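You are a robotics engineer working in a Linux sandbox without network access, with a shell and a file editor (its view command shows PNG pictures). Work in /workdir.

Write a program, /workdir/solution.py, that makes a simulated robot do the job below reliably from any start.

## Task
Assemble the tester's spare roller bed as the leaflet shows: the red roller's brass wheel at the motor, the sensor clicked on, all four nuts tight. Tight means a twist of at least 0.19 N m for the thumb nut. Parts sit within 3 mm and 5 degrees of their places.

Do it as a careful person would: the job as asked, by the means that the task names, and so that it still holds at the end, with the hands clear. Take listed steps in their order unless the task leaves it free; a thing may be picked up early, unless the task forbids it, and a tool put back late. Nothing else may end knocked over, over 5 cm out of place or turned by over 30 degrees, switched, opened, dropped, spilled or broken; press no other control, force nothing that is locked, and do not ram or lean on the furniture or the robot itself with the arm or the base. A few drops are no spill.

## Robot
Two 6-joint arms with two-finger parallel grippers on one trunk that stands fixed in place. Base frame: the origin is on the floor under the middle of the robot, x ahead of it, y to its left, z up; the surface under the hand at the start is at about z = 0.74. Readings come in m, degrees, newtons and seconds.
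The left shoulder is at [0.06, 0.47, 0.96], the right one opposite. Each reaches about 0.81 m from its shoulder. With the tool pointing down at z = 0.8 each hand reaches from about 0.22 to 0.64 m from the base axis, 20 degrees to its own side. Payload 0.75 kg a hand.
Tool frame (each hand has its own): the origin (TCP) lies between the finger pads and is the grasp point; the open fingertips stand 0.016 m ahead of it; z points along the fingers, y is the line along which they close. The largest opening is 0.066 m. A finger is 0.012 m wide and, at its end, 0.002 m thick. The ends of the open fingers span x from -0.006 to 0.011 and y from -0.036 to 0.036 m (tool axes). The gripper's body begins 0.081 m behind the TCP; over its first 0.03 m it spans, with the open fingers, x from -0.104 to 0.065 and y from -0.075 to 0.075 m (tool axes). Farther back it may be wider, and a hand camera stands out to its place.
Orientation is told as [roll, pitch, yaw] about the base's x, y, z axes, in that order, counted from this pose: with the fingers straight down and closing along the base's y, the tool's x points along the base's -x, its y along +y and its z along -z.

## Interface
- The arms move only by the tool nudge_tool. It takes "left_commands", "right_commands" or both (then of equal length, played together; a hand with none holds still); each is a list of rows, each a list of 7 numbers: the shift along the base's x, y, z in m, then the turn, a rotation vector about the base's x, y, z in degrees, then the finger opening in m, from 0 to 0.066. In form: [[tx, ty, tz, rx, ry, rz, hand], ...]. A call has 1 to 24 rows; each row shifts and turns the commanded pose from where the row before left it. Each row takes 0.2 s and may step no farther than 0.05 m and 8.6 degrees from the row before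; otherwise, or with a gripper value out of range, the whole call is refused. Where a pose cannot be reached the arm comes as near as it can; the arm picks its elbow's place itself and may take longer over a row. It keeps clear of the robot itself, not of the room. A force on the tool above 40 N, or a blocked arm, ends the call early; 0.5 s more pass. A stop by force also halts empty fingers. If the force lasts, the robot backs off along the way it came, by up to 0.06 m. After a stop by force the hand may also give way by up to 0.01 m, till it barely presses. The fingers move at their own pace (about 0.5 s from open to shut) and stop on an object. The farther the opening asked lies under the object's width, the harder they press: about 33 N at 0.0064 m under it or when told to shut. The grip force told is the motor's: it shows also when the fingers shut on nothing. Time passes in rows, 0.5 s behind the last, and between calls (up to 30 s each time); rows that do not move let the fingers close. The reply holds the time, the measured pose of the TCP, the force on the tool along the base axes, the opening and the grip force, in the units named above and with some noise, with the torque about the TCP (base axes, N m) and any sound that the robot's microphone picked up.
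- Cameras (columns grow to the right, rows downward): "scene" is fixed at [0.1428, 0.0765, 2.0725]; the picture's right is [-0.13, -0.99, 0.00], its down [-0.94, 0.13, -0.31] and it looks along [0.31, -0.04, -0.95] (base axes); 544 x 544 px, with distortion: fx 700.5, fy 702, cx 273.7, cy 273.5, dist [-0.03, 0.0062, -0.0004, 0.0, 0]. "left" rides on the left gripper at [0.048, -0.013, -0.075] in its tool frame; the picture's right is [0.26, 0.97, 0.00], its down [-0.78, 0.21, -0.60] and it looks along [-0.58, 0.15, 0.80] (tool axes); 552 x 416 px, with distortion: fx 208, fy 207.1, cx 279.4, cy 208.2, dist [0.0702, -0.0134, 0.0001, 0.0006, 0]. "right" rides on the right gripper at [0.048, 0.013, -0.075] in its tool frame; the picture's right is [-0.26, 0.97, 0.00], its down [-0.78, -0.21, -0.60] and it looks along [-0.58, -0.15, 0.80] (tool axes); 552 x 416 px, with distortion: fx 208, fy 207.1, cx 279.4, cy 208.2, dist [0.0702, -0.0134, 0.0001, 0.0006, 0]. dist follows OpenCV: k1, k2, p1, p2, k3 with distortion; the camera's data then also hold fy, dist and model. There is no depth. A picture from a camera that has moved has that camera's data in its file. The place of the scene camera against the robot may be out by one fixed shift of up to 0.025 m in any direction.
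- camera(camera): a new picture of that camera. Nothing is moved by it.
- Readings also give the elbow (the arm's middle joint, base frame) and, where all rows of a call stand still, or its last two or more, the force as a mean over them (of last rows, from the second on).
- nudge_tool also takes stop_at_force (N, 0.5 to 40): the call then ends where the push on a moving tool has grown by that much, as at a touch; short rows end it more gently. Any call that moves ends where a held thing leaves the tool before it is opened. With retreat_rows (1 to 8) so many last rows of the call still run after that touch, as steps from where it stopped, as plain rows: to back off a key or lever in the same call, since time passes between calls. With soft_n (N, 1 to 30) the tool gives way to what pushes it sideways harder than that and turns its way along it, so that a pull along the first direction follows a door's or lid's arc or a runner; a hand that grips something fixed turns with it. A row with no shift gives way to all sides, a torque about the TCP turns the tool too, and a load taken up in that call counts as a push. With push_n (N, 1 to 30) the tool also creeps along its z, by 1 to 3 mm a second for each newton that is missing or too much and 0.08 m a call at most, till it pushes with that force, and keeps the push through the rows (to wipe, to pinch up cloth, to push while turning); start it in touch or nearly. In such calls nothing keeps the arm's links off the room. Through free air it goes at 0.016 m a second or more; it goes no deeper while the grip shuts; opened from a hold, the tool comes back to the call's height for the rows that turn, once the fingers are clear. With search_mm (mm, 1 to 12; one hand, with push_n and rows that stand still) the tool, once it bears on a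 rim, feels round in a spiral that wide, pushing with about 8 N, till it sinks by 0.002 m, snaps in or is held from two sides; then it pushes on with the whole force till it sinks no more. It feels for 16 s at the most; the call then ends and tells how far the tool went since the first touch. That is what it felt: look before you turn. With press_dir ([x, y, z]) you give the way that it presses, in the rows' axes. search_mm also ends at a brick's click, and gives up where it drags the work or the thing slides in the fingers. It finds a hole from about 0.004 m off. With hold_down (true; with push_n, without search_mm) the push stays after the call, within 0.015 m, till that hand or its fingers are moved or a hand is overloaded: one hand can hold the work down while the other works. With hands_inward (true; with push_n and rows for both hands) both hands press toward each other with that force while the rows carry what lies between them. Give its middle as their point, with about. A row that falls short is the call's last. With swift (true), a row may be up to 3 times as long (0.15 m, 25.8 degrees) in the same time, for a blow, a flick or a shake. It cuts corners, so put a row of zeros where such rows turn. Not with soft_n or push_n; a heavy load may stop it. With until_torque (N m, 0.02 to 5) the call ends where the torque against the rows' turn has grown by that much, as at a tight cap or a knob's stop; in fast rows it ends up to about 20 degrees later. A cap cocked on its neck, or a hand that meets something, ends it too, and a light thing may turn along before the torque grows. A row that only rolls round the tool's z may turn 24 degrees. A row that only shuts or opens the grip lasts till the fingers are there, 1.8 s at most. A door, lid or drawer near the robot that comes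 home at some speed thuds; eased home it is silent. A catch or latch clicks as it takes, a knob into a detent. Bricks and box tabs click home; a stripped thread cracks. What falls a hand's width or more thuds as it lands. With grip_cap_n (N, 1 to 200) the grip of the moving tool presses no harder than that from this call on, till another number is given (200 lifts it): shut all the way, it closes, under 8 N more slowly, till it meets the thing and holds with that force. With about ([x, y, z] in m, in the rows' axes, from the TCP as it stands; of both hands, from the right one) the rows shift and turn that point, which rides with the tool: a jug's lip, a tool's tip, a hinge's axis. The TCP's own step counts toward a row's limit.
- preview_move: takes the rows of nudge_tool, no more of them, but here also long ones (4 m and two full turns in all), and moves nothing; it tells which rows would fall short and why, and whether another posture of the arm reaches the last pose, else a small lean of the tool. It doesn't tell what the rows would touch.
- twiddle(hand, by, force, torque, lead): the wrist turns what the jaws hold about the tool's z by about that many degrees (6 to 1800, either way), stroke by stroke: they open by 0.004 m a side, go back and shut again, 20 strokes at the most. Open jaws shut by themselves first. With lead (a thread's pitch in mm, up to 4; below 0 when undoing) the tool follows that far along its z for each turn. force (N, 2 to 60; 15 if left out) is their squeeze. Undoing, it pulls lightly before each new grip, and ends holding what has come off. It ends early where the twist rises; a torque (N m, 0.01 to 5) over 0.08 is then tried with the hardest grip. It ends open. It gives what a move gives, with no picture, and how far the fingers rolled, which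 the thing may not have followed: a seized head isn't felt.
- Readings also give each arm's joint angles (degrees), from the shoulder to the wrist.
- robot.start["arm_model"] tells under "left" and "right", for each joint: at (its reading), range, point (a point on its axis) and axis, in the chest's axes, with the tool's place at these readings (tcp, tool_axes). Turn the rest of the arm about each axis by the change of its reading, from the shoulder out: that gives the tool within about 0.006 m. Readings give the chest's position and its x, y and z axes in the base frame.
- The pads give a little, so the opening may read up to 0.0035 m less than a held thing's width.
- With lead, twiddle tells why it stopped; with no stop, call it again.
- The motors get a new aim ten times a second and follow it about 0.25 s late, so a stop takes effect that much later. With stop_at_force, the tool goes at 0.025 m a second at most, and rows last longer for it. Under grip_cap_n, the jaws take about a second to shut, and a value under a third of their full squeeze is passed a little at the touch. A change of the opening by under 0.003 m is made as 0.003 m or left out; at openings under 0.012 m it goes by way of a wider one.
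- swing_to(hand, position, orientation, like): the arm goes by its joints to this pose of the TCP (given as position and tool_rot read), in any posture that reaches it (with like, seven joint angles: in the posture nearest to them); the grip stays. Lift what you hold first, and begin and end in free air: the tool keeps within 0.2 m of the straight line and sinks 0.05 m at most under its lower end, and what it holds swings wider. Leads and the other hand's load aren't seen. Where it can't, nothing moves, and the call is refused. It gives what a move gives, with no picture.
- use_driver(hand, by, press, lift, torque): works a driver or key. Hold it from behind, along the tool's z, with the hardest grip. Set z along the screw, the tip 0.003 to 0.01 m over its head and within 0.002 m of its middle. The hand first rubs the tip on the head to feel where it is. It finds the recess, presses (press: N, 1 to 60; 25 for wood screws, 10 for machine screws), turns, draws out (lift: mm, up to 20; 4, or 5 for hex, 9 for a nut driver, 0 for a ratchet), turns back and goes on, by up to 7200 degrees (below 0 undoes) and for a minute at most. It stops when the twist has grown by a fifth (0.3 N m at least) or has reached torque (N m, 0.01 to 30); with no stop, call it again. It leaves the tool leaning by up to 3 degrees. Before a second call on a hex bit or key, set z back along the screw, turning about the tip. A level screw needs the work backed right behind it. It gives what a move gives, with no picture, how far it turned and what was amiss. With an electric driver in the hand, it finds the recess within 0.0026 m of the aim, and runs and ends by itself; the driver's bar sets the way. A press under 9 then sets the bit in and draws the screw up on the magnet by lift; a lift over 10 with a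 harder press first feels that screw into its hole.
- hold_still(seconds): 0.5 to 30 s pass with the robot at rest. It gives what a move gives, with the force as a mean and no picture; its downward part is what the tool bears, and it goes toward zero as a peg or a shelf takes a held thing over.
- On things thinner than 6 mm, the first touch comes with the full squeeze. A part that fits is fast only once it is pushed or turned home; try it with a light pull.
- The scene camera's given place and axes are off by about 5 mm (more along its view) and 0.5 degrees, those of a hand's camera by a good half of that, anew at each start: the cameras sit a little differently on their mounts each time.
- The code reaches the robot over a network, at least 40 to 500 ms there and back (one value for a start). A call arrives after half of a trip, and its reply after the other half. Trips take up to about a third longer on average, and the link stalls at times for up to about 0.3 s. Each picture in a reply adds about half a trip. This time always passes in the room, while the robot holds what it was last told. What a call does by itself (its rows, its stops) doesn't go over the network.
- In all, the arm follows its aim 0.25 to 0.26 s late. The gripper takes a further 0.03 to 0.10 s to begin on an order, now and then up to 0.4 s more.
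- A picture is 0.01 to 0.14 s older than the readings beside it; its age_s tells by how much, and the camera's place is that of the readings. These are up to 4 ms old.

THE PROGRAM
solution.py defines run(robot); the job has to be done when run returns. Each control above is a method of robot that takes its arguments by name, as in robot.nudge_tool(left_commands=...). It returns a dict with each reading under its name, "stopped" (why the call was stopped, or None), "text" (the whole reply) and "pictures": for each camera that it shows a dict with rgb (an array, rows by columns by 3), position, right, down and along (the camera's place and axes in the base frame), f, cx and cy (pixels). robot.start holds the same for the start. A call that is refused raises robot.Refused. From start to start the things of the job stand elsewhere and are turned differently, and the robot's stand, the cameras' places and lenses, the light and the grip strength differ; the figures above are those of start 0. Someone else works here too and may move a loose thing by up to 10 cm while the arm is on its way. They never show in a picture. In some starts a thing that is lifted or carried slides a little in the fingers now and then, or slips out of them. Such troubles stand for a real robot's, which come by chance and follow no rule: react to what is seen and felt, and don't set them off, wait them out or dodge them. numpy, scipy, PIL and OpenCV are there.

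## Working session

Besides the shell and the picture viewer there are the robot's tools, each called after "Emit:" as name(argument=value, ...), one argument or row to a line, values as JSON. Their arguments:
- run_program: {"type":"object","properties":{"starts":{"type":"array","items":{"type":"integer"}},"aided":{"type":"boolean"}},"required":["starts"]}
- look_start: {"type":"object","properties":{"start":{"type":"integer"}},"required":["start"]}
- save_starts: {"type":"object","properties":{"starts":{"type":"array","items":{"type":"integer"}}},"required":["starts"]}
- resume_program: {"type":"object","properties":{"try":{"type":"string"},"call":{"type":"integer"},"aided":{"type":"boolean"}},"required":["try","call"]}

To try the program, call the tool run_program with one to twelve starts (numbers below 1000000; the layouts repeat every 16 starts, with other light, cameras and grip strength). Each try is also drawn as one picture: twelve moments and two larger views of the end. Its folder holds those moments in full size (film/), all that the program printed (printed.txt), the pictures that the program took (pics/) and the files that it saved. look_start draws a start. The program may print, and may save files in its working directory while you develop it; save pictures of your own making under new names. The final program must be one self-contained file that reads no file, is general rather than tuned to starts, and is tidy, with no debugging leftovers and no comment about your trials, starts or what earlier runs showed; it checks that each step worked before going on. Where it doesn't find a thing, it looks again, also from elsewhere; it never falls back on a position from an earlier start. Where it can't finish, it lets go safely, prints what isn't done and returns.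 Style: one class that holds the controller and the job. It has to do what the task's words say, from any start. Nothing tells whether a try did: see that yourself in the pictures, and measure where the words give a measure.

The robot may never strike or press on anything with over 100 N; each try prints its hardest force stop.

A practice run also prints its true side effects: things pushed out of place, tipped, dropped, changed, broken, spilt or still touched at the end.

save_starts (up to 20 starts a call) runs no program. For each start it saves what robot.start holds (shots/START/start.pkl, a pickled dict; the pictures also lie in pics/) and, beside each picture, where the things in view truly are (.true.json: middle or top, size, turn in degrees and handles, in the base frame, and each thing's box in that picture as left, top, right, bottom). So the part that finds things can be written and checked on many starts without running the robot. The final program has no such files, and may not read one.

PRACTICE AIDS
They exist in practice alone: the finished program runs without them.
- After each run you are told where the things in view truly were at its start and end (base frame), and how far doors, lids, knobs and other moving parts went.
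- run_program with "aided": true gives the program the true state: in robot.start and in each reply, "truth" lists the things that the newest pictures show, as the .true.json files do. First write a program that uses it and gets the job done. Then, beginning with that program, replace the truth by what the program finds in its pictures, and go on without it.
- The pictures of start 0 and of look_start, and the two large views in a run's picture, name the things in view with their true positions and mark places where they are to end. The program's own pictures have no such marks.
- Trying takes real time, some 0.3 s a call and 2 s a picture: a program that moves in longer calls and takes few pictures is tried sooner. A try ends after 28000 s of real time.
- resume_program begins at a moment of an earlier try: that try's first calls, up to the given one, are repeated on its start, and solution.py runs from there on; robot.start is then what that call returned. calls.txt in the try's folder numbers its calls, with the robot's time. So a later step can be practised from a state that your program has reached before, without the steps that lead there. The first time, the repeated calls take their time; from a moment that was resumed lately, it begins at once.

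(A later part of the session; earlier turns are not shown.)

```bash
cd /workdir; cat src/a_geometry* src/b_models* src/d_kinds*
```

```text
"""Assembles the spare roller bed: sensor, four rollers, two clamp bars, four thumb nuts.

Parts are located by fitting their edges to the pictures. The bed's frame also serves as the
calibration target for both arms and the scene camera. Poses are 4 x 4 matrices in metres.
"""
from itertools import product
from types import SimpleNamespace as Record

import cv2
import numpy as np
from scipy.spatial import ConvexHull
from scipy.spatial.transform import Rotation

MM = 0.001
TABLE = 0.74
PLATE_TOP = TABLE + 13 * MM
REACH_AHEAD = 0.2, 0.71
DOWN = np.diag([-1.0, 1.0, -1.0])
UP = np.array([0.0, 0.0, 1.0])
FINGERTIPS = np.array([0.0, 0.0, 0.016])


# Poses

def pose(p=(0, 0, 0), R=None):
    T = np.eye(4)
    T[:3, 3] = p
    if R is not None:
        T[:3, :3] = R
    return T


def turn(vector):
    return cv2.Rodrigues(np.array(vector, float))[0]


def yawed(angle):
    return turn([0, 0, angle])


def heading(v):
    return np.arctan2(v[1], v[0])


def wrap(angle, period=2 * np.pi):
    return (angle + period / 2) % period - period / 2


def unit(v):
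    return v / (np.linalg.norm(v, axis=-1, keepdims=True) + 1e-15)


def squared_up(axes):
    """The rotation whose columns are nearest to these axes."""
    u, _, vt = np.linalg.svd(np.transpose(axes))
    return u @ vt


def inv(T):
    return pose(-T[:3, :3].T @ T[:3, 3], T[:3, :3].T)


def carry(T, points):
    return np.asarray(points, float) @ T[:3, :3].T + T[:3, 3]


def twist(x):
    return pose(x[:3], turn(x[3:]))


def untwist(T):
    return np.r_[T[:3, 3], Rotation.from_matrix(T[:3, :3]).as_rotvec()]


def gap(A, B):
    """The shift and the turn, in base axes, that lead from pose A to pose B."""
    return untwist(pose(B[:3, 3] - A[:3, 3], B[:3, :3] @ A[:3, :3].T))


def spread(mm, degrees, about=None):
    """Covariance of a pose that is uncertain along and about the axes of `about`."""
    sigma = np.r_[np.broadcast_to(mm, 3) * MM, np.radians(np.broadcast_to(degrees, 3))]
    A = np.eye(6)
    if about is not None:
        A[:3, :3] = A[3:, 3:] = about[:3, :3]
        A[:3, 3:] = np.cross(about[:3, 3], about[:3, :3].T).T
    return A @ np.diag(sigma ** 2) @ A.T


def forward(arm, q):
    """The tool's pose and Jacobian at joint angles q."""
    R, t, axes, points = np.eye(3), np.zeros(3), [], []
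    for axis, point, angle in zip(arm.axes, arm.points, q - arm.zero):
        axes.append(R @ axis)
        points.append(R @ point + t)
        R = R @ turn(axis * angle)
        t = points[-1] - R @ point
    T = pose(t, R) @ arm.home
    return T, np.vstack([np.cross(axes, T[:3, 3] - points).T, np.transpose(axes)])


def inverse(arm, goal, q):
    """The joint angles next to q that bring the tool to the goal."""
    for _ in range(30):
        T, J = forward(arm, q)
        error = gap(T, goal)
        if np.abs(error).max() < 1e-6:
            break
        step = np.linalg.solve(J.T @ J + 1e-6 * np.eye(6), J.T @ error)
        q = q + step * min(1, 0.4 / np.abs(step).max())
    return q


# Shapes, given in millimetres: edge samples to match, and convex solids that hide them

def new_shape(step):
    return Record(step=step, points=[], tangents=[], rods=[], solids=[])


def between(a, b, count):
    return a + np.outer((np.arange(count) + 0.5) / count, b - a)


def add_line(shape, a, b):
    a, b = np.array(a, float), np.array(b, float)
    count = max(1, round(np.linalg.norm(b - a) / shape.step))
    shape.points += list(between(a, b, count))
    shape.tangents += [unit(b - a)] * count


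def add_prism(shape, outline, depth):
    near = np.array(outline, float)
    far = near + depth
    for i in range(len(near)):
        add_line(shape, near[i - 1], near[i])
        add_line(shape, far[i - 1], far[i])
        add_line(shape, near[i], far[i])


def add_box(shape, xs, ys, zs):
    add_prism(shape, [(xs[i], ys[j], zs[0]) for i, j in ((0, 0), (1, 0), (1, 1), (0, 1))],
              (0, 0, zs[1] - zs[0]))
    shape.solids.append(list(product(xs, ys, zs)))


def circle(centre, axis, radius, count):
    u = unit(np.cross(axis, (1.0, 0, 0)))
    angles = 2 * np.pi * (np.arange(count) + 0.5) / count
    spokes = np.outer(np.cos(angles), u) + np.outer(np.sin(angles), np.cross(axis, u))
    return centre + radius * spokes, np.cross(axis, spokes)


def add_circle(shape, centre, radius, axis=UP):
    points, tangents = circle(centre, axis, radius, max(16, int(2 * np.pi * radius / shape.step)))
    shape.points += list(points)
    shape.tangents += list(tangents)


def add_rod(shape, a, b, radius):
    a, b = np.array(a, float), np.array(b, float)
    axis = unit(b - a)
    for end in (a, b):
        add_circle(shape, end, radius, axis)
    count = max(2, int(np.linalg.norm(b - a) / shape.step))
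    shape.rods.append((between(a, b, count) * MM, axis, radius * MM))
    shape.solids.append(np.vstack([circle(end, axis, radius, 12)[0] for end in (a, b)]))


def with_planes(shape):
    faces = [np.unique(ConvexHull(solid).equations.round(7), axis=0) for solid in shape.solids]
    most = max(map(len, faces))
    shape.planes = np.array([f[np.arange(most) % len(f)] for f in faces], np.float32)
    return shape


def finished(shape):
    shape.points, shape.tangents = np.array(shape.points) * MM, np.array(shape.tangents)
    shape.solids = [np.array(solid) * MM for solid in shape.solids]
    return with_planes(shape)


def joined(placed):
    """One shape made of finished shapes, each at its pose."""
    return with_planes(Record(
        points=np.vstack([carry(T, shape.points) for shape, T in placed]),
        tangents=np.vstack([shape.tangents @ T[:3, :3].T for shape, T in placed]),
        rods=[(carry(T, spine), T[:3, :3] @ axis, radius)
              for shape, T in placed for spine, axis, radius in shape.rods],
        solids=[carry(T, solid) for shape, T in placed for solid in shape.solids]))


RAIL_Y, RAIL_TOP, STUD_X, STUD_TOP, AXLE_Z = 61, 27, 98, 47, 18.7
NOTCHES = (-67, -33, 33, 67)
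SENSOR_HEIGHT, BAR_HEIGHT, NUT_HEIGHT, THREAD_PITCH = 23.3, 11.6, 15, 1.25


def frame_shape():
    """Origin on the plate under the sensor's peg; the motor is at -x on the +y side."""
    shape = new_shape(3)
    add_box(shape, (-113.7, 113.7), (-77, 113.7), (-11, 0))
    sides = [-110] + [x + s * 8.45 for x in NOTCHES for s in (-1, 1)] + [110]
    teeth = [[(a, 10.6), (a, 25.2), (a + 1.4, RAIL_TOP), (b - 1.4, RAIL_TOP), (b, 25.2), (b, 10.6)]
             for a, b in zip(sides[::2], sides[1::2])]
    foot = [(sides[-1], 0), (sides[0], 0)]
    for y in (-RAIL_Y, RAIL_Y):
        add_prism(shape, [(x, y - 8, z) for x, z in foot + sum(teeth, [])[1:-1]], (0, 16, 0))
        for outline in teeth + [foot + [teeth[0][0], teeth[-1][-1]]]:
            shape.solids.append([(x, y + s, z) for x, z in outline for s in (-8, 8)])
        for x in (-STUD_X, STUD_X):
            add_rod(shape, (x, y, RAIL_TOP), (x, y, STUD_TOP - 0.9), 3.75)
            add_circle(shape, (x, y, STUD_TOP + 0.1), 2.95)
    add_box(shape, (-3.9, 3.9), (-7, 7), (0, 6.1))
    add_box(shape, (-3, 3), (-6, 6), (6.1, 8))
    add_rod(shape, (-86.2, 82.9, 19), (-86.2, 110.9, 19), 11.8)
    add_rod(shape, (-86.2, 71.8, 19), (-86.2, 80.2, 19), 5.3)
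    return finished(shape)


def sensor_shape():
    """Origin in the middle of the top."""
    shape = new_shape(2)
    add_box(shape, (-9.7, 9.7), (-14.8, 14.8), (-SENSOR_HEIGHT, 0))
    for y in (-7, 7):
        add_circle(shape, (0, y, 0.55), 3.25)
    return finished(shape)


def roller_shape(wheel):
    """Origin in the middle of the body, the axis along y, the brass wheel at +y."""
    shape = new_shape(3)
    add_rod(shape, (0, -51.3, 0), (0, 51.3, 0), 9.95)
    for s in (-1, 1):
        add_rod(shape, (0, s * 55.05, 0), (0, s * 62.8, 0), 7.9)
    if wheel:
        add_rod(shape, (0, 71.8, 0), (0, 79.6, 0), 12.1)
    return finished(shape)


def bar_shape():
    """Origin in the middle of the top, the length along x."""
    shape = new_shape(4)
    add_box(shape, (-109.9, 109.9), (-8, 8), (-BAR_HEIGHT, 0))
    for x in (-STUD_X, STUD_X):
        add_circle(shape, (x, 0, 0), 4.55)
    return finished(shape)


def nut_shape():
    """Origin in the middle of the top; the narrow collar is underneath."""
    shape = new_shape(2)
    add_rod(shape, (0, 0, -10), (0, 0, 0), 12.6)
    add_rod(shape, (0, 0, -NUT_HEIGHT), (0, 0, -10), 8)
    add_circle(shape, (0, 0, 0), 4.15)
    return finished(shape)


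def finger_shape(opening):
    """Both fingers in the tool's frame."""
    tip, heel = (9.1, 0.4, 17), (-0.7, 0, 15.8)
    bend, root, back = (-10.4, 2.7, -10.8), (-22.8, 6.1, -45.3), (18.2, 23.6, -31.5)
    apex, kink, corner = (2.5, 2.05, -1.5), (9.8, 5.4, -37), (-16.9, 7.3, -55.6)
    edges = ((tip, heel), (heel, bend), (bend, root), (tip, back), (apex, kink), (apex, corner),
             ((2, 7.5, -55.6), corner))
    wedge = [tip, heel, bend, root, back, (18, 5, -31.5), (-24, 7, -58), (-10, 24, -31.5)]
    knuckle = [(x, y, z) for x, z in ((18, -31), (24, -37), (26, -46), (22, -54), (0, -50))
               for y in (6, 28)]
    base = list(product((-24, 18), (7, 30), (-56, -72)))
    shape = new_shape(2.5)
    for side in (-1, 1):
        def placed(points):
            return (np.array(points) + (0, opening / MM / 2, 0)) * (1, side, 1)
        for edge in edges:
            a, b = placed(edge)
            add_line(shape, a, a + (b - a) * (0.8 if edge[1] is back else 1))
        shape.solids += [placed(solid) for solid in (wedge, knuckle, base)]
    return finished(shape)


# The kinds of part. A grip is the tool's pose in the part's frame: `grips` serve to fit the part,
# `rough_grips` only to lay it down elsewhere, in one of its `rests`, each of which has a cost.
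# `stances` are the usual ways it lies and `tumbles` the rare ones, `alike` the turns that leave it
# the same. `tilt` and `spin` are the doubts (degrees) about its own axes and the vertical, and
# `lengthwise` how far (mm) a close view may correct it: a bar's ends don't show from close by.

def new_kind(name, shape, **traits):
    usual = dict(tumbles=[], tumble_weight=0.8, rests=[(pose(), 0)], rough_grips=traits.get("grips"),
                 spin=0, lengthwise=2)
    return Record(name=name, shape=shape, **{**usual, **traits})


def tilt_of(kind, T):
    return np.maximum(kind.tilt, kind.spin * abs(T[2, :3]))


def laying_cost(kind, grip):
    """How awkward it is to lay a part down again from this grip."""
    leans = [(cost, (rest @ grip)[2, 2]) for rest, cost in kind.rests]
    return min((cost + 10 * (1 + down) for cost, down in leans if down < -0.55), default=np.inf)


def turned(yaw=0, pitch=0, roll=0):
    roll, pitch, yaw = np.radians([roll, pitch, yaw])
    return pose(R=yawed(yaw) @ turn((roll, 0, 0)) @ turn((0, pitch, 0)))


def grip_at(tips, yaw, pitch=0, roll=0):
    """The grip whose lower fingertip corner is at this height (mm); angles in degrees."""
    height = tips + 6 * abs(np.sin(np.radians(pitch)))
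    return pose(UP * height * MM) @ turned(yaw, pitch, roll) @ pose((0, 0, 0.016), DOWN)


def lying(shape, T, height):
    """The turned pose T, centred over the origin and resting on a support this high (mm)."""
    main, everything = carry(T, shape.solids[0]), carry(T, np.vstack(shape.solids))
    return pose((*-main.mean(0)[:2], height * MM - everything[:, 2].min())) @ T


def width_in(shape, grip):
    return np.ptp(carry(inv(grip), shape.solids[0])[:, 1])


def grips_around(shape, yaws):
    """Grips from all sides, with the fingertips a little past the middle of the shape."""
    middle = pose(shape.solids[0].mean(0))
    return [middle @ turned(yaw, pitch) @ grip_at(-2, 0) for yaw in yaws for pitch in range(-180, 180, 15)]


def frame_kind():
    shape = frame_shape()
    return new_kind("frame", shape, tint=((-0.26, 0.06, -0.5), (0.12, 0.1, 0.35)),
                    stances=[lying(shape, turned(yaw), 2) for yaw in (0, 180)], tilt=(0.5, 0.5, 2))


def sensor_kind():
    shape = sensor_shape()
    on_side = [turned(yaw, pitch=90) for yaw in (0, 180)]
    on_end = [turned(yaw, roll=90) for yaw in (0, 90, 180, 270)]
    grips = [grip_at(-15, yaw, pitch) for yaw in (90, -90) for pitch in range(-16, 17, 8)]
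    return new_kind("sensor", shape, tint=((-0.27, 0.53, -0.53), (0.2, 0.2, 0.4)),
                    stances=[lying(shape, pose(), 2)], tilt=(1, 1, 1), spin=8,
                    tumbles=[lying(shape, T, 2) for T in (*on_side, *on_end, turned(roll=180))],
                    alike=[pose(), turned(180)], gape=16 * MM,
                    grips=grips, rough_grips=grips_around(shape, range(0, 360, 90)),
                    rests=[(pose(), 0)] + [(turned(roll=roll), 10) for roll in (-90, 90)])


def roller_kind(name, wheel, tint):
    grips = [pose((0, 0.006 * wheel, 0)) @ grip_at(0, yaw, pitch, roll) @ pose((0, 0, 0.008))
             for yaw in (-90, 90) for pitch in range(-30, 31, 6) for roll in (-12, 0, 12)]
    stances = [pose(UP * 0.016) @ turned(yaw) for yaw in ((0, 180) if wheel else (0,))]
    alike = [turned(yaw, pitch) for yaw in ((0,) if wheel else (0, 180)) for pitch in range(-24, 25, 4)]
    return new_kind(name, roller_shape(wheel), tint=tint, stances=stances, tilt=(1.5, 0.01, 5),
                    alike=alike, gape=14 * MM, grips=grips)


def bar_kind():
    shape = bar_shape()
    on_edge = pose(UP * -BAR_HEIGHT / 2 * MM) @ turned(roll=90)
    leans = list(product((0, 180), range(-36, 37, 12), range(-24, 25, 6)))
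    grips = [grip_at(-8.5, yaw, pitch) for yaw in (0, 180) for pitch in range(-30, 31, 6)]
    rough_grips = ([grip_at(-7.5, *lean) for lean in leans]
                   + [on_edge @ grip_at(-2, *lean) for lean in leans])
    rests = [(turned(roll=roll), cost) for roll, cost in ((0, 0), (-40, 0), (-140, 0), (-90, 12))]
    return new_kind("clamp bar", shape, tint=((-0.01, 0.06, -0.08), (0.08, 0.1, 0.4)),
                    stances=[lying(shape, pose(), 8), lying(shape, turned(roll=-90), 2)],
                    tumbles=[lying(shape, turned(roll=roll), 8) for roll in (-13, 13)], tumble_weight=0.52,
                    tilt=(0.5, 2, 3), lengthwise=0.6, alike=[pose(), turned(180)], gape=13 * MM,
                    grips=grips, rough_grips=rough_grips, rests=rests)


def nut_kind():
    shape, yaws = nut_shape(), range(0, 360, 15)
    on_side = [turned(yaw, roll=90) for yaw in yaws[::3]]
    grips = [grip_at(-11, yaw, pitch) for yaw in yaws for pitch in range(-32, 33, 8)]
    return new_kind("thumb nut", shape, tint=((0.18, -0.7, -0.4), (0.2, 0.3, 0.6)),
                    stances=[lying(shape, pose(), 2)], tilt=(1, 1, 0.01), spin=12,
                    tumbles=[lying(shape, T, 2) for T in (*on_side, turned(roll=180))],
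                    alike=[turned(yaw) for yaw in yaws], gape=12 * MM,
                    grips=grips, rough_grips=grips + grips_around(shape, yaws[::2]),
                    rests=[(pose(), 0)] + [(turned(pitch=90) @ turned(yaw), 10) for yaw in yaws[::2]])


FRAME, SENSOR, BAR, NUT = frame_kind(), sensor_kind(), bar_kind(), nut_kind()
DRIVE_ROLLER = roller_kind("red roller", True, ((1, -0.07, -0.7), (0.25, 0.2, 0.4)))
IDLE_ROLLER = roller_kind("idle roller", False, ((0.02, 0.04, -1.1), (0.12, 0.12, 0.3)))
TRAY_TINT = (0.16, -0.72, -0.35), (0.12, 0.2, 0.35)

STUDS = np.array([(x, y, STUD_TOP) for x in (-STUD_X, STUD_X) for y in (-RAIL_Y, RAIL_Y)]) * MM
LEAFLET = [(kind, pose(np.multiply(place, MM))) for kind, place in (
    (SENSOR, (0, 0, SENSOR_HEIGHT)),
    (DRIVE_ROLLER, (NOTCHES[0], 0, AXLE_Z)),
    *((IDLE_ROLLER, (x, 0, AXLE_Z)) for x in NOTCHES[1:]),
    *((BAR, (0, y, RAIL_TOP + BAR_HEIGHT)) for y in (RAIL_Y, -RAIL_Y)),
    *((NUT, stud / MM + UP * NUT_HEIGHT) for stud in STUDS))]
```

```bash
cd /workdir; cat src/c_vision.py src/c_wide.py
```

```text
# Fitting a shape's edges to a picture

def make_view(picture):
    rgb = np.asarray(picture["rgb"])
    axes = [picture[name] for name in ("right", "down", "along")]
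    return Record(
        T=pose(picture["position"], squared_up(axes)), rgb=rgb,
        image=cv2.GaussianBlur(np.sqrt(rgb.astype(np.float32) / 255 + 0.02), (0, 0), 0.6),
        focus=np.array([picture["f"], picture.get("fy", picture["f"])]),
        centre=np.array([picture["cx"], picture["cy"]]),
        distortion=picture.get("dist", (0, 0, 0, 0, 0)), free=np.ones(rgb.shape[:2], bool))


def project(view, points):
    depth = np.maximum(points[..., 2], MM)
    x, y = points[..., 0] / depth, points[..., 1] / depth
    r = np.minimum(x * x + y * y, 3.3)
    k1, k2, p1, p2, k3 = view.distortion
    gain = 1 + r * (k1 + r * (k2 + r * k3))
    bent = [x * gain + 2 * p1 * x * y + p2 * (r + 2 * x * x),
            y * gain + p1 * (r + 2 * y * y) + 2 * p2 * x * y]
    return np.stack(bent, -1) * view.focus + view.centre


def sample(image, pixels):
    pixels = pixels.astype(np.float32)
    return cv2.remap(image, pixels[..., 0], pixels[..., 1], cv2.INTER_LINEAR,
                     borderMode=cv2.BORDER_REPLICATE)


def is_free(view, pixels):
    height, width = view.free.shape
    u, v = np.moveaxis(np.rint(np.clip(pixels, 0, (width - 1, height - 1))).astype(int), -1, 0)
    return (u > 2) & (u < width - 3) & (v > 2) & (v < height - 3) & view.free[v, u]


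def cover(view, shape, T):
    """Marks what a shape hides in the view, so that nothing is matched there."""
    mask = np.zeros(view.free.shape, np.uint8)
    for solid in shape.solids:
        corners = carry(T, solid)
        points = np.vstack([corners, ((corners[:, None] + corners) / 2).reshape(-1, 3)])
        pixels = project(view, points[points[:, 2] > 5 * MM]).clip(-2000, 2000)
        if len(pixels) > 2:
            cv2.fillConvexPoly(mask, cv2.convexHull(np.rint(pixels).astype(np.int32)), 1)
    view.free = view.free & (cv2.dilate(mask, np.ones((7, 7), np.uint8)) == 0)


def hidden(shape, eye, points):
    """Which points lie behind one of the shape's solids, seen from the eye."""
    normals, offsets = shape.planes[..., :3].reshape(-1, 3), shape.planes[..., 3].ravel() + 1e-4
    a = normals @ eye.astype(np.float32) + offsets
    b = points.astype(np.float32) @ normals.T + offsets
    with np.errstate(divide="ignore", invalid="ignore"):
        t = a / (a - b)
    size = (len(points),) + shape.planes.shape[:2]
    enter = np.where(a > 0, np.where(b > 0, 2, t), 0).reshape(size).max(2)
    leave = np.where((a <= 0) & (b > 0), t, 1).reshape(size).min(2)
    return (enter < leave).any(1)


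def visible_edges(shape, T, others=()):
    """Edge samples of a shape at T in the camera; `others` are shapes in its own frame."""
    eye = inv(T)[:3, 3]
    points, tangents = [shape.points], [shape.tangents]
    for spine, axis, radius in shape.rods:
        sight = eye - spine[0]
        sight -= axis * (sight @ axis)
        ratio = radius / max(np.linalg.norm(sight), radius)
        if ratio < 0.8:
            side = np.cross(axis, unit(sight)) * np.sqrt(1 - ratio ** 2)
            points += [spine + radius * (unit(sight) * ratio + s * side) for s in (-1, 1)]
            tangents.append(np.tile(axis, (2 * len(spine), 1)))
    points, tangents = np.concatenate(points), np.concatenate(tangents)
    for other, place in [(shape, pose()), *others]:
        back = inv(place)
        seen = ~hidden(other, carry(back, eye), carry(back, points))
        points, tangents = points[seen], tangents[seen]
    return points, tangents


def in_picture(view, T, points, tangents):
    """The samples that show in the view, with their pixels and edge normals."""
    ahead = carry(T, points)
    pixels = project(view, ahead)
    along = project(view, ahead + 1e-4 * tangents @ T[:3, :3].T) - pixels
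    long_enough = np.linalg.norm(along, axis=1) * ahead[:, 2] > 0.2e-4 * view.focus[0]
    shown = is_free(view, pixels) & (ahead[:, 2] > 0.015) & long_enough
    return points[shown], pixels[shown], unit(along[shown])[:, ::-1] * (-1, 1)


def match_edges(view, pixels, normals, sigma):
    """For each sample, the offset of the likeliest edge along its normal, and its weight."""
    reach = np.ceil(2.5 * sigma) + 2
    steps = np.arange(-reach, reach + 0.1, 0.5)
    lines = pixels[:, None] + normals[:, None] * steps[:, None]
    along = (normals[:, ::-1] * (1, -1))[:, None]
    profile = sum(sample(view.image, lines + k * along) for k in (-1, 0, 1)) / 3
    slope = np.linalg.norm(profile[:, 2:] - profile[:, :-2], axis=2)
    a, b, c = slope[:, :-2], slope[:, 1:-1], slope[:, 2:]
    offset = steps[2:-2] + 0.25 * (a - c) / np.minimum(a - 2 * b + c, -1e-9)
    weight = ((b >= a) & (b > c)) * b * b / (b * b + 0.025 ** 2)
    weight = weight * np.exp(-0.5 * (offset / sigma) ** 2)
    best = np.arange(len(pixels)), weight.argmax(1)
    return offset[best], weight[best]


def refine(view, shape, T, guess, doubt, others=(), sigmas=(3, 2, 1.5, 1, 0.7, 0.7)):
    """Pulls the pose T onto the nearest edges, held back by the guess and its covariance."""
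    prior = np.linalg.inv(doubt)
    for i, sigma in enumerate(sigmas):
        if i % 2 == 0:
            edges = visible_edges(shape, T, others)
        points, pixels, normals = in_picture(view, T, *edges)
        if len(points) < 10:
            return Record(T=T, information=0 * prior, score=0, support=0)
        offset, weight = match_edges(view, pixels, normals, sigma)
        moved = project(view, carry(T, points[:, None] + 1e-5 * np.eye(3))) - pixels[:, None]
        slope = np.einsum("nkj,nj->nk", moved, normals) * 1e5
        J = np.c_[slope, np.cross(points, slope)]
        weighted = J.T * weight / (2 * sigma) ** 2
        pull = weighted @ offset - prior @ untwist(inv(guess) @ T)
        T = T @ twist(np.linalg.solve(weighted @ J + prior, pull))
    return Record(T=T, information=weighted @ J, score=weight.mean(), support=weight.sum())


def evidence(fit):
    """Edges found less edges missed: compares fits that show different amounts of a shape."""
    return fit.support * (1 - 0.33 / max(fit.score, 0.01))


def edge_maps(image, free, blur, floor=0.025):
    """Edge strength in eight directions, widened by `blur` pixels."""
    gx, gy = (cv2.Sobel(image, cv2.CV_32F, k, 1 - k, scale=1 / 8) for k in (1, 0))
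    xx, yy, xy = (gx * gx).sum(2), (gy * gy).sum(2), (gx * gy).sum(2)
    strength = (xx + yy) / (xx + yy + floor ** 2) * free
    double_angle = np.arctan2(2 * xy, xx - yy)
    maps = []
    for k in range(8):
        edges = (strength * np.exp(4 * np.cos(double_angle - k * np.pi / 4) - 4)).astype(np.float32)
        edges = cv2.dilate(edges, np.ones((blur // 2 * 2 + 1,) * 2, np.uint8))
        edges = cv2.GaussianBlur(edges, (0, 0), blur / 2)
        maps.append(edges - 0.7 * cv2.GaussianBlur(edges, (0, 0), 3 * blur))
    return np.array(maps)


def direction_of(normals):
    return np.rint(heading(normals.T) * 8 / np.pi).astype(int) % 8


def search(view, shape, guess, doubt, others=(), keep=5):
    """The best fit of a shape among poses drawn around the guess."""
    random = np.random.default_rng(0)
    points, _, normals = in_picture(view, guess, *visible_edges(shape, guess, others))
    fits = [refine(view, shape, guess, guess, doubt, others)]
    if len(points) < 10:
        return fits[0]
    chosen = random.permutation(len(points))[:250]
    points, directions = points[chosen], direction_of(normals[chosen])
    maps, root = edge_maps(view.image, view.free, 4), np.linalg.cholesky(doubt)

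    def rate(draws):
        x = draws @ root.T
        turned = points @ Rotation.from_rotvec(x[:, 3:]).as_matrix().transpose(0, 2, 1)
        pixels = project(view, carry(guess, turned + x[:, None, :3]))
        at = np.rint(pixels.clip(0, np.subtract(view.free.shape[::-1], 1))).astype(int)
        return maps[directions, at[..., 1], at[..., 0]].mean(1) - 0.002 * (draws ** 2).sum(1)

    draws = random.normal(size=(3000, 6)) * 1.2
    for scatter, best in ((0.3, 60), (0.12, 30)):
        draws = draws[np.argsort(-rate(draws))[:best]]
        brood = draws[:, None] + random.normal(size=(best, 40, 6)) * scatter
        brood[:, 0] = draws
        draws = brood[np.arange(best), rate(brood.reshape(-1, 6)).reshape(best, 40).argmax(1)]
    tried = [project(view, carry(fits[0].T, points))]
    for draw in draws[np.argsort(-rate(draws))]:
        T = guess @ twist(root @ draw)
        pixels = project(view, carry(T, points))
        if len(fits) <= keep and all(np.abs(pixels - p).sum(1).mean() > 3 for p in tried):
            tried.append(pixels)
            fits.append(refine(view, shape, T, guess, doubt, others))
    best = max(fits, key=lambda fit: fit.support * fit.score)
    return refine(view, shape, best.T, guess, doubt, others, sigmas=(1.5, 1, 1, 0.7, 0.7))


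# Spotting things anywhere on the table, in a view laid flat on a grid

CELL = 2 * MM
GRID = np.stack(np.broadcast_arrays(np.arange(0.17, 0.8, CELL), np.arange(-0.62, 0.56, CELL)[:, None],
                                    TABLE + 0.016), -1)


def tints(view):
    """Red and blue against green, and brightness, as logarithms relative to the table's white."""
    red, green, blue = np.moveaxis(np.log(view.rgb.astype(np.float32) + 8), -1, 0)
    tint = np.stack([red - green, blue - green, (red + green + blue) / 3], -1)
    seen = tint[view.free]
    pale = (np.abs(seen[:, :2]).sum(1) < 0.5) & (seen[:, 2] >= np.median(seen[:, 2]))
    return tint - np.median(seen[pale] if pale.any() else seen, 0)


def flatten(view):
    pixels = project(view, carry(inv(view.T), GRID))
    free = is_free(view, pixels)
    return Record(edges=edge_maps(sample(view.image, pixels), free, 2), free=free,
                  tints=sample(tints(view), pixels))


def outline_of(shape, count):
    """Points around the main solid as seen from above, and their normals, as complex numbers."""
    corners = shape.solids[0][:, :2].round(6)
    corners = corners[ConvexHull(corners).vertices] @ (1, 1j)
    sides = np.roll(corners, -1) - corners
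    ends = np.cumsum(abs(sides))
    along = (np.arange(count) + 0.5) / count * ends[-1]
    i = np.searchsorted(ends, along)
    return corners[i] + sides[i] * (1 - (ends[i] - along) / abs(sides[i])), sides[i] * 1j


def likeness(flat, tint, tolerance):
    return np.exp(-0.5 * (((flat.tints - tint) / tolerance) ** 2).sum(-1)) * flat.free


def sweep(flat, kind, most):
    """The places where a kind's outline and colour match best: rows of score, x, y, yaw."""
    outline, normals = outline_of(kind.shape, 48)
    inner = outline.mean() + 0.7 * (outline[::2] - outline.mean())
    size, pad = flat.free.shape, 90
    maps = np.r_[flat.edges, [likeness(flat, *kind.tint)]].astype(np.float32)
    maps = np.pad(maps, ((0, 0), (pad, pad), (pad, pad)))
    best, best_yaw = np.zeros(size, np.float32), np.zeros(size)
    for yaw in np.arange(0, np.pi, min(0.2, 4.5 * MM / abs(outline).max())):
        channels = np.r_[np.rint((np.angle(normals) + yaw) * 8 / np.pi) % 8, [8] * len(inner)]
        cells = (np.r_[outline, inner] - outline.mean()) * np.exp(1j * yaw) / CELL + pad * (1 + 1j)
        score = np.zeros(size, np.float32)
        for k, i, j in np.rint([channels, cells.imag, cells.real]).astype(int).T:
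            score += maps[k, i:i + size[0], j:j + size[1]]
        best_yaw[score > best] = yaw
        best = np.maximum(best, score)
    best[(GRID[..., 0] < REACH_AHEAD[0]) | (GRID[..., 0] > REACH_AHEAD[1])] = 0
    places = []
    for _ in range(most):
        cell = np.unravel_index(best.argmax(), size)
        places.append((best[cell] / len(outline), *GRID[cell][:2], best_yaw[cell]))
        local = ((GRID - GRID[cell])[..., :2] @ (1, 1j)) * np.exp(-1j * best_yaw[cell])
        best[(abs(local.real) < 1.3 * np.ptp(outline.real) / 2 + 0.005)
             & (abs(local.imag) < 1.3 * np.ptp(outline.imag) / 2 + 0.005)] = 0
    return places


def runs_on(view, shape, T):
    """How clearly a shape's long edges go on past one of its ends, as a mat's or a table's do."""
    points, tangents = visible_edges(shape, T)
    scores = []
    for side in (-1, 1):
        end = (abs(tangents[:, 0]) > 0.9) & (side * points[:, 0] > 0.068)
        _, pixels, normals = in_picture(view, T, points[end] + (side * 0.05, 0, 0), tangents[end])
        scores.append(match_edges(view, pixels, normals, 0.7)[1].mean() if len(pixels) else 0.3)
    return max(scores)


def spot(view, flat, kind, most):
    """The likeliest things of a kind in a view; a good one has a merit of 1.4 or more."""
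    found = []
    for match, x, y, yaw in sweep(flat, kind, most):
        footing = pose((x, y, TABLE), yawed(yaw))
        fits = []
        for stance in kind.stances + kind.tumbles:
            T = inv(view.T) @ footing @ stance
            fits.append(refine(view, kind.shape, T, T, spread(3, tilt_of(kind, stance))))
        fit = max(fits[:len(kind.stances)], key=lambda fit: fit.score)
        merit = match + max(fit.score, max(fit.score for fit in fits) - 0.05)
        if kind is BAR:
            merit += 0.1 - runs_on(view, kind.shape, fit.T) / 2
        found.append(Record(kind=kind, footing=footing, T=view.T @ fit.T, merit=merit))
    return found


def tray_points(flat):
    """Points along the rims of the yellow trays, and others that mark the ground they cover."""
    def morphed(mask, operation, size):
        return cv2.morphologyEx(mask.astype(np.uint8), operation, np.ones((size, size), np.uint8))

    yellow = morphed(likeness(flat, *TRAY_TINT) > 0.2, cv2.MORPH_CLOSE, 15)
    yellow &= morphed(yellow | ~flat.free, cv2.MORPH_OPEN, 25)
    trays = np.zeros_like(yellow)
    for contour in cv2.findContours(yellow, cv2.RETR_EXTERNAL, cv2.CHAIN_APPROX_SIMPLE)[0]:
        cv2.fillConvexPoly(trays, cv2.convexHull(contour), 1)
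    rims = trays * morphed(flat.free, cv2.MORPH_ERODE, 7) > morphed(trays, cv2.MORPH_ERODE, 3)
    return np.r_[GRID[rims][::2] - UP * 0.003, GRID[::8, ::8][trays[::8, ::8] > 0] - UP * 0.03]
```

```bash
cd /workdir; cat src/m_robot.py src/m_seek.py
```

```text
JOINTS = [0, 1, 3, 4, 5, 6]
EASY_RANGE = np.radians([[-165, -95, 10, -100, 20, -168], [165, 66, 165, 100, 118, 168]])
FRICTION_LEAD = 0.9 * np.radians([0.2, 0.83, 0.45, 0.13, 0.26, 0.22])
STIFFNESS = np.array([43, 265, 227, 10.4, 37, 10.4])
WRIST_BEHIND_TOOL, WRIST_REACH, ARM_LENGTH = 0.2, 0.59, 0.601
GRIPPER_BODY = [(x, y * s, -0.09) for x, y in ((0.065, 0.075), (-0.065, 0.075), (-0.104, 0.04))
                for s in (-1, 1)] + [(0.08, 0, -0.065)]
WORK_AREA = np.array(list(product(np.arange(0.26, 0.7, 0.03), np.arange(-0.5, 0.42, 0.03), [TABLE])))
WAIST_LEAD = np.radians(5)
STAND_EDGE = 0.124, 0.8045
WIDE_OPEN = 0.066
FAIR_MERIT = 1.15
TRAVEL_HEIGHT = TABLE + 0.12
STROKE, SLOW_FROM, LEAST_TURN, NUT_GAPE = 300, 2000, 1700, 0.037
SURE_TWIST, FULL_TWIST = 0.27, 0.36
SCENE, BED = slice(18, 24), slice(24, 27)
FELL_SHORT = "the arm can't get there"
WARNINGS = ("leant on", "the arm touches something"), ("short by", FELL_SHORT)


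def stand_gap(T, opening):
    """The room between a hand, taken as six balls, and the edge of the robot's stand."""
    balls = np.array([(0, opening / 2 + 0.006, -0.032, 0.08), (0, opening / 2 + 0.002, -0.079, 0.098),
                      (-0.079, 0.038, -0.13, 0.077)])
    balls = np.r_[balls, balls * (1, -1, 1, 1)]
    beyond = (carry(T, balls[:, :3])[:, ::2] - STAND_EDGE).clip(0)
    return (np.linalg.norm(beyond, axis=1) - balls[:, 3]).min()


def frame_at(x, y, yaw):
    return pose((x, y, PLATE_TOP), yawed(yaw))


class Setback(Exception):
    """A step did not work out."""


class RollerBedJob:
    def __init__(self, robot):
        self.robot = robot
        self.left, self.right = self.arms = self.new_arm("left", 1), self.new_arm("right", -1)
        self.read(robot.start)
        for arm in self.arms:
            reading, arm.aim = forward(arm.model, arm.q)[0], arm.q
            arm.mount = inv(reading) @ make_view(robot.start["pictures"][arm.name]).T
            arm.told_mount = arm.mount
        self.parts, self.fitted, self.misses, self.trays = [], [], [], np.zeros((0, 3))
        self.least_merit, self.attempt = FAIR_MERIT, 0
        self.reset_state()

    def reset_state(self):
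        """Per arm six joint offsets and a shift, then the scene camera's error and the frame's x, y, yaw."""
        arm_doubt = np.r_[np.radians([1, 1, 1, 2.5, 2.5, 2.5]), [4 * MM] * 3]
        scene_doubt = np.r_[[15 * MM] * 3, np.radians([0.5] * 3)]
        self.doubt = np.diag(np.r_[arm_doubt, arm_doubt, scene_doubt, 1, 1, 1] ** 2)
        self.state, self.calibrated = np.zeros(27), False

    def new_arm(self, name, side):
        told, chest = self.robot.start["arm_model"][name], self.robot.start["chest position"]
        model = Record(zero=np.radians(told["at"])[JOINTS], axes=unit(np.array(told["axis"]))[JOINTS],
                       points=np.add(told["point"], chest)[JOINTS],
                       limits=np.radians(np.add(told["range"], (1.5, -1.5)))[JOINTS].T,
                       home=pose(np.add(told["tcp"], chest), squared_up(told["tool_axes"])))
        first = 0 if side > 0 else 9
        return Record(name=name, side=side, model=model, shoulder=model.points[1], sag=np.zeros(6),
                      offsets=slice(first, first + 6), shift=slice(first + 6, first + 9),
                      opening=WIDE_OPEN, held=None, parked=False)

    # Where the hands truly are

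    def read(self, reply):
        self.reply = reply
        for arm in self.arms:
            R = Rotation.from_euler("xyz", reply[arm.name + "_tool_rot"], degrees=True).as_matrix()
            q = np.radians(reply[arm.name + "_joint angles"])[JOINTS]
            arm.q = inverse(arm.model, pose(reply[arm.name + "_position"], R @ DOWN), q)
            arm.width = reply[arm.name + "_grip_width"]

    def tool(self, arm, q=None, state=None):
        q, state = arm.q if q is None else q, self.state if state is None else state
        return pose(state[arm.shift]) @ forward(arm.model, q + state[arm.offsets])[0]

    def wrist_for(self, arm, goal):
        """The way from the shoulder to the wrist when the tool is at the goal."""
        return carry(goal, (0, 0, -WRIST_BEHIND_TOOL)) - self.state[arm.shift] - arm.shoulder

    def stretch(self, arm, goal):
        return np.linalg.norm(self.wrist_for(arm, goal))

    def joints_for(self, arm, goal, q=None):
        """The joint angles that bring the tool to the goal, or as near as the arm is long."""
        offsets, wrist = self.state[arm.offsets], self.wrist_for(arm, goal)
        if q is None:
            roll = wrap(heading(-goal[:3, 0]) - heading(wrist))
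            q = np.array([-arm.side * heading(wrist), 0.25, 1.35, 0, 1.55, arm.side * roll])
        short = unit(wrist) * max(0, np.linalg.norm(wrist) - ARM_LENGTH)
        return inverse(arm.model, pose(-self.state[arm.shift] - short) @ goal, q + offsets) - offsets

    def reaches(self, arm, goal, rises=(0,)):
        """Whether the tool can take this pose, raised by each of these heights."""
        if any(self.stretch(arm, pose(UP * rise) @ goal) > WRIST_REACH for rise in rises):
            return False
        q = self.joints_for(arm, goal)
        in_range = np.all((EASY_RANGE[0] < q) & (q < EASY_RANGE[1]))
        return in_range and stand_gap(forward(arm.model, q)[0], 0.04) > 4 * MM

    def awkwardness(self, arm, goal, rises):
        if not self.reaches(arm, goal, rises):
            return np.inf
        return (10 * (1 + goal[2, 2]) + 0.1 * self.joints_for(arm, goal)[5] ** 2
                + 50 * max(0, self.stretch(arm, goal) - 0.565)
                + 50 * max(0, 0.025 - stand_gap(goal, 0.03)))

    def leaning(self, arm, point, yaw=None, rises=(0,)):
        """The most upright pose at a point; by default the camera is on the shoulder's side."""
        outward = heading(point - arm.shoulder)
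        upright = yawed(outward if yaw is None else yaw) @ DOWN
        for lean in np.radians(np.arange(0, 60, 2)):
            goal = pose(point, turn(yawed(outward) @ (0, -lean, 0)) @ upright)
            if self.reaches(arm, goal, rises):
                return goal
        raise Setback("a place is out of reach")

    # Moving

    def allowed(self, arm, q, margin):
        """The aim q, moved off the robot's stand and into the joints' ranges."""
        T, opening = forward(arm.model, q)[0], max(arm.opening, arm.width)
        while stand_gap(T, opening) < margin:
            T[0, 3] += MM
        return inverse(arm.model, T, q).clip(*arm.model.limits)

    def rest(self, arm):
        """Aims the arm at where it is, which makes its commanded pose known again."""
        arm.aim = self.allowed(arm, arm.q + arm.sag, 2 * MM)
        T = forward(arm.model, arm.aim)[0]
        angles = Rotation.from_matrix(T[:3, :3] @ DOWN).as_euler("xyz", degrees=True)
        self.read(self.robot.swing_to(hand=arm.name, position=T[:3, 3].tolist(),
                                      orientation=angles.tolist(),
                                      like=self.reply[arm.name + "_joint angles"]))

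    def send(self, aims, margin=0, most_turn=8.4, **options):
        """Plays joint aims, given by arm name; returns why they weren't all played, or None."""
        arms = [arm for arm in self.arms if arm.name in aims]
        steps = []
        for arm in arms:
            path = [arm.aim] + [self.allowed(arm, q, margin) for q in aims[arm.name]]
            poses = [forward(arm.model, q)[0] for q in path]
            steps.append([gap(A, B) for A, B in zip(poses, poses[1:])])
            arm.aim, arm.parked = path[-1], False
        steps = np.array(steps)
        steps[..., 3:] = np.degrees(steps[..., 3:])
        lengths = np.linalg.norm(steps.reshape(len(arms), -1, 2, 3), axis=3) / (0.048, most_turn)
        pieces = lengths.max((0, 2)).astype(int) + 1
        steps = np.repeat(steps / pieces[:, None], pieces, axis=1)
        for first in range(0, steps.shape[1], 24):
            rows = {arm.name + "_commands": [[*row, arm.opening] for row in own.tolist()]
                    for arm, own in zip(arms, steps[:, first:first + 24])}
            self.read(self.robot.nudge_tool(**rows, **options))
            remarks = [meaning for words, meaning in WARNINGS if words in self.reply["text"]]
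            trouble = self.reply["stopped"] or next(iter(remarks), None)
            if trouble:
                for arm in self.arms:
                    self.rest(arm)
                return trouble
        return None

    def route(self, arm, goal, q, step, count=1):
        """Joint angles along the straight way from q to the goal."""
        start, end = self.tool(arm, q)[:3, 3], self.joints_for(arm, goal)
        if np.abs(gap(self.tool(arm, end), goal)).max() > 0.02:
            raise Setback("a place is out of reach")
        line = goal[:3, 3] - start
        count = max(count, int(max(np.linalg.norm(line) / step, np.abs(end - q).max() / 0.12)) + 1)
        path = []
        for t in np.arange(1, count + 1) / count:
            blend = q + t * (end - q)
            T = pose(start + t * line, self.tool(arm, blend)[:3, :3])
            path.append(self.joints_for(arm, T, blend))
        return path

    def aims_along(self, arm, path):
        """Aims that lead each joint through its friction and make up for its sag."""
        way = np.clip(np.diff([arm.q, *path], axis=0) * len(path) / np.radians(0.12), -1, 1)
        lead = way * FRICTION_LEAD
        return np.array([arm.q + lead[0], *(path + lead), path[-1] + lead[-1], path[-1]]) + arm.sag

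    def move(self, arm, *goals, step=0.03, free=True):
        """Takes the tool through the goals; a move in free air also shows how the arm sags."""
        for margin in (0, 0.012, 0.035):
            path = [arm.q]
            for goal in goals:
                path += self.route(arm, goal, path[-1], step)
            trouble = self.send({arm.name: self.aims_along(arm, path[1:])}, margin)
            if trouble != FELL_SHORT:
                break
        if trouble:
            raise Setback(trouble)
        if free:
            arm.sag = arm.sag + (arm.aim - arm.sag - arm.q) * (0.4 if len(path) < 5 else 0.7)

    def give(self, arm):
        """How far the joints' aims have to lead for each newton of downward push."""
        return -forward(arm.model, arm.q)[1][2] / STIFFNESS

    def press(self, arm, *newtons):
        """Bears straight down with each of these forces in turn, from where the tool is."""
        self.send({arm.name: arm.q + arm.sag + np.outer(newtons, self.give(arm))})

    def roll(self, arm, degrees, step=23, **options):
        """Turns the last joint alone, clockwise as seen from above; False if it was stopped."""
        angles = np.r_[np.linspace(0, degrees, int(abs(degrees) / step) + 2)[1:], degrees, degrees]
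        aims = arm.aim - np.outer(np.radians(angles), arm.side * np.eye(6)[5])
        return not self.send({arm.name: aims}, most_turn=24, **options)

    def settle(self, arm, goal, within=1.5 * MM, tries=5):
        """Repeats a move until the tool rests close to the goal."""
        for _ in range(tries):
            error = gap(self.tool(arm), goal)
            if np.linalg.norm(error * (1, 1, 0.5, 0.03, 0.03, 0.03)) < within:
                return
            self.move(arm, goal)

    def raised(self, arm, T, height):
        """The pose lifted to at least this height, and drawn in as far as the reach demands."""
        T = pose(UP * max(0, height - T[2, 3])) @ T
        inward = unit((arm.shoulder - T[:3, 3]) * (1, 1, 0))
        for distance in np.arange(0, 0.1, 0.004):
            if self.reaches(arm, pose(distance * inward) @ T):
                return pose(distance * inward) @ T
        return T

    def travel(self, arm, goal):
        here = self.tool(arm)
        self.move(arm, self.raised(arm, here, TRAVEL_HEIGHT), self.raised(arm, goal, TRAVEL_HEIGHT),
                  goal, step=0.04)

    def park(self, but=None):
        for arm in self.arms:
            if arm is not but and not arm.parked:
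                self.travel(arm, self.leaning(arm, np.array([0.3, 0.48 * arm.side, 1.0])))
                arm.parked = True

    def grip(self, arm, opening, **options):
        arm.opening = opening
        rows = {arm.name + "_commands": [[0, 0, 0, 0, 0, 0, opening]] * 3}
        self.read(self.robot.nudge_tool(**rows, **options))

    # Seeing

    def look(self, arm=None):
        """A view from a hand's camera, or else from the scene camera."""
        name = arm.name if arm else "scene"
        view = make_view(self.robot.camera(camera=name)["pictures"][name])
        view.arm, view.told = arm, view.T
        if arm:
            view.q = arm.q = inverse(arm.model, view.told @ inv(arm.told_mount), arm.q)
            cover(view, finger_shape(arm.width), inv(arm.mount))
        view.T = self.eye(view, self.state)
        if not arm:
            for other in self.arms:
                cover(view, self.bulk(other), inv(view.T))
        return view

    def bulk(self, arm):
        """An arm as three rough solids."""
        tool, cube = self.tool(arm), 0.04 * np.array(list(product((-1, 1), repeat=3)))
        elbow, wrist = self.reply[arm.name + "_elbow"], carry(tool, (0, 0, -WRIST_BEHIND_TOOL))
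        hand = np.r_[GRIPPER_BODY, cube / 2, cube + (0.07, 0, -0.08)]
        return Record(solids=[np.r_[cube + arm.shoulder, cube + elbow], np.r_[cube + elbow, cube + wrist],
                              np.r_[cube + wrist, carry(tool, hand)]])

    def eye(self, view, state):
        if view.arm:
            return self.tool(view.arm, view.q, state) @ view.arm.mount
        return pose(state[SCENE][:3]) @ view.told @ pose(R=turn(state[SCENE][3:]))

    def bed(self, state=None):
        return frame_at(*(self.state if state is None else state)[BED])

    def bed_shape(self):
        return joined([(FRAME.shape, pose())] + [(part.kind.shape, part.seat) for part in self.fitted])

    def find_fingers(self, arm):
        """Learns from the open fingers in its picture how the camera sits on the hand."""
        view = make_view(self.robot.camera(camera=arm.name)["pictures"][arm.name])
        fit = search(view, finger_shape(arm.width), inv(arm.told_mount), spread(3, 0.3))
        if fit.score > 0.65:
            arm.mount = inv(fit.T)
        return fit.score > 0.65

    def foresee(self, view, state):
        """The frame's pose in the view, how it depends on the state, and what the state misses."""
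        T = inv(self.eye(view, state)) @ self.bed(state)
        slopes = [untwist(inv(T) @ inv(self.eye(view, x)) @ self.bed(x)) * 1e5
                  for x in state + 1e-5 * np.eye(len(state))]
        return T, np.transpose(slopes), spread(0.7, 0.2, about=inv(T))

    def sight_frame(self, view):
        """Fits the frame in a view and corrects the state; returns its pose as seen, or None."""
        T, H, noise = self.foresee(view, self.state)
        held = view.arm and view.arm.held
        others = [(held.kind.shape, inv(view.arm.mount @ T) @ held.in_hand)] if held else []
        fit = search(view, self.bed_shape(), T, H @ self.doubt @ H.T + noise, others)
        if fit.score < 0.42 or fit.support < 40:
            return None
        noise = noise + np.linalg.inv(fit.information + np.eye(6))
        state = self.state
        for _ in range(3):
            T, H, _ = self.foresee(view, state)
            gain = self.doubt @ H.T @ np.linalg.inv(H @ self.doubt @ H.T + noise)
            state = self.state + gain @ (untwist(inv(T) @ fit.T) + H @ (state - self.state))
        self.state, self.doubt = state, self.doubt - gain @ H @ self.doubt
        view.T = self.eye(view, state)
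        return view.T @ fit.T

    def loosen_frame(self, mm, degrees):
        self.doubt[BED, BED] += np.diag([mm * MM, mm * MM, np.radians(degrees)]) ** 2

    # Finding things

    def overlook(self):
        """The scene camera's view of the table; a parked arm that is in its way swings inward meanwhile."""
        self.park()
        eye = np.array(self.robot.start["pictures"]["scene"]["position"])
        arm = max(self.arms, key=lambda arm: arm.side * eye[1])
        if hidden(with_planes(self.bulk(arm)), eye, WORK_AREA).mean() < 0.02:
            return self.look()
        parked = arm.aim
        self.send({arm.name: np.linspace(parked, parked + 1.5 * np.eye(6)[0], 12)[1:]})
        view = self.look()
        arm.parked = not self.send({arm.name: np.linspace(arm.aim, parked, 12)[1:]})
        return view

    def overviews(self):
        """Views of the table: the scene camera's, then more and more from the raised hands."""
        yield self.overlook()
        for arm in self.arms[::-1]:
            self.park(but=arm)
            arm.opening = WIDE_OPEN
            for bearing, distance in product((0.35, 0.9), (0.6, 0.45, 0.3)):
                point = arm.shoulder + yawed(-arm.side * bearing) @ (distance, 0, 0.03)
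                self.travel(arm, self.leaning(arm, point))
                yield self.look(arm)

    def find_frame(self):
        for view in self.overviews():
            if self.doubt[BED, BED].max() < 0.1 and self.sight_frame(view) is not None:
                return
            best = max(spot(view, flatten(view), FRAME, 2), key=lambda frame: frame.merit)
            state, doubt = self.state.copy(), self.doubt.copy()
            self.state[BED] = *best.T[:2, 3], heading(best.T[:3, 0])
            self.doubt[BED] = self.doubt[:, BED] = 0
            self.loosen_frame(40, 4)
            if best.merit > 0.7 and self.sight_frame(view) is not None:
                return
            self.state, self.doubt = state, doubt
        raise Setback("the frame wasn't found")

    def spot_parts(self, view, kinds):
        """Adds the loose parts of these kinds that show in the view."""
        cover(view, Record(solids=self.bed_shape().solids[1:]), inv(view.T) @ self.bed())
        flat = flatten(view)
        if not view.arm:
            self.trays = tray_points(flat)
        for kind in kinds:
            wanted = sum(k is kind for k, _ in LEAFLET[len(self.fitted):])
            found = spot(view, flat, kind, wanted + 3) if wanted else []
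            for part in found:
                part.merit -= 0.2 * sum(k is kind and np.linalg.norm((T - part.footing)[:2, 3]) < 0.015
                                         for k, T in self.misses)
            found.sort(key=lambda part: -part.merit)
            self.parts += [part for part in found[:wanted] if part.merit > self.least_merit]

    def survey(self):
        self.parts = []
        self.spot_parts(self.overlook(), (SENSOR, DRIVE_ROLLER, IDLE_ROLLER, BAR, NUT))

    def find(self, kind):
        """The likeliest loose part of a kind; if none is known, looks for one all over the table."""
        views = self.overviews()
        while not any(part.kind is kind for part in self.parts):
            view = next(views, None)
            if view is None:
                self.least_merit -= 0.08
                raise Setback(f"no {kind.name} was found")
            self.spot_parts(view, [kind])
        return next(part for part in self.parts if part.kind is kind)
```

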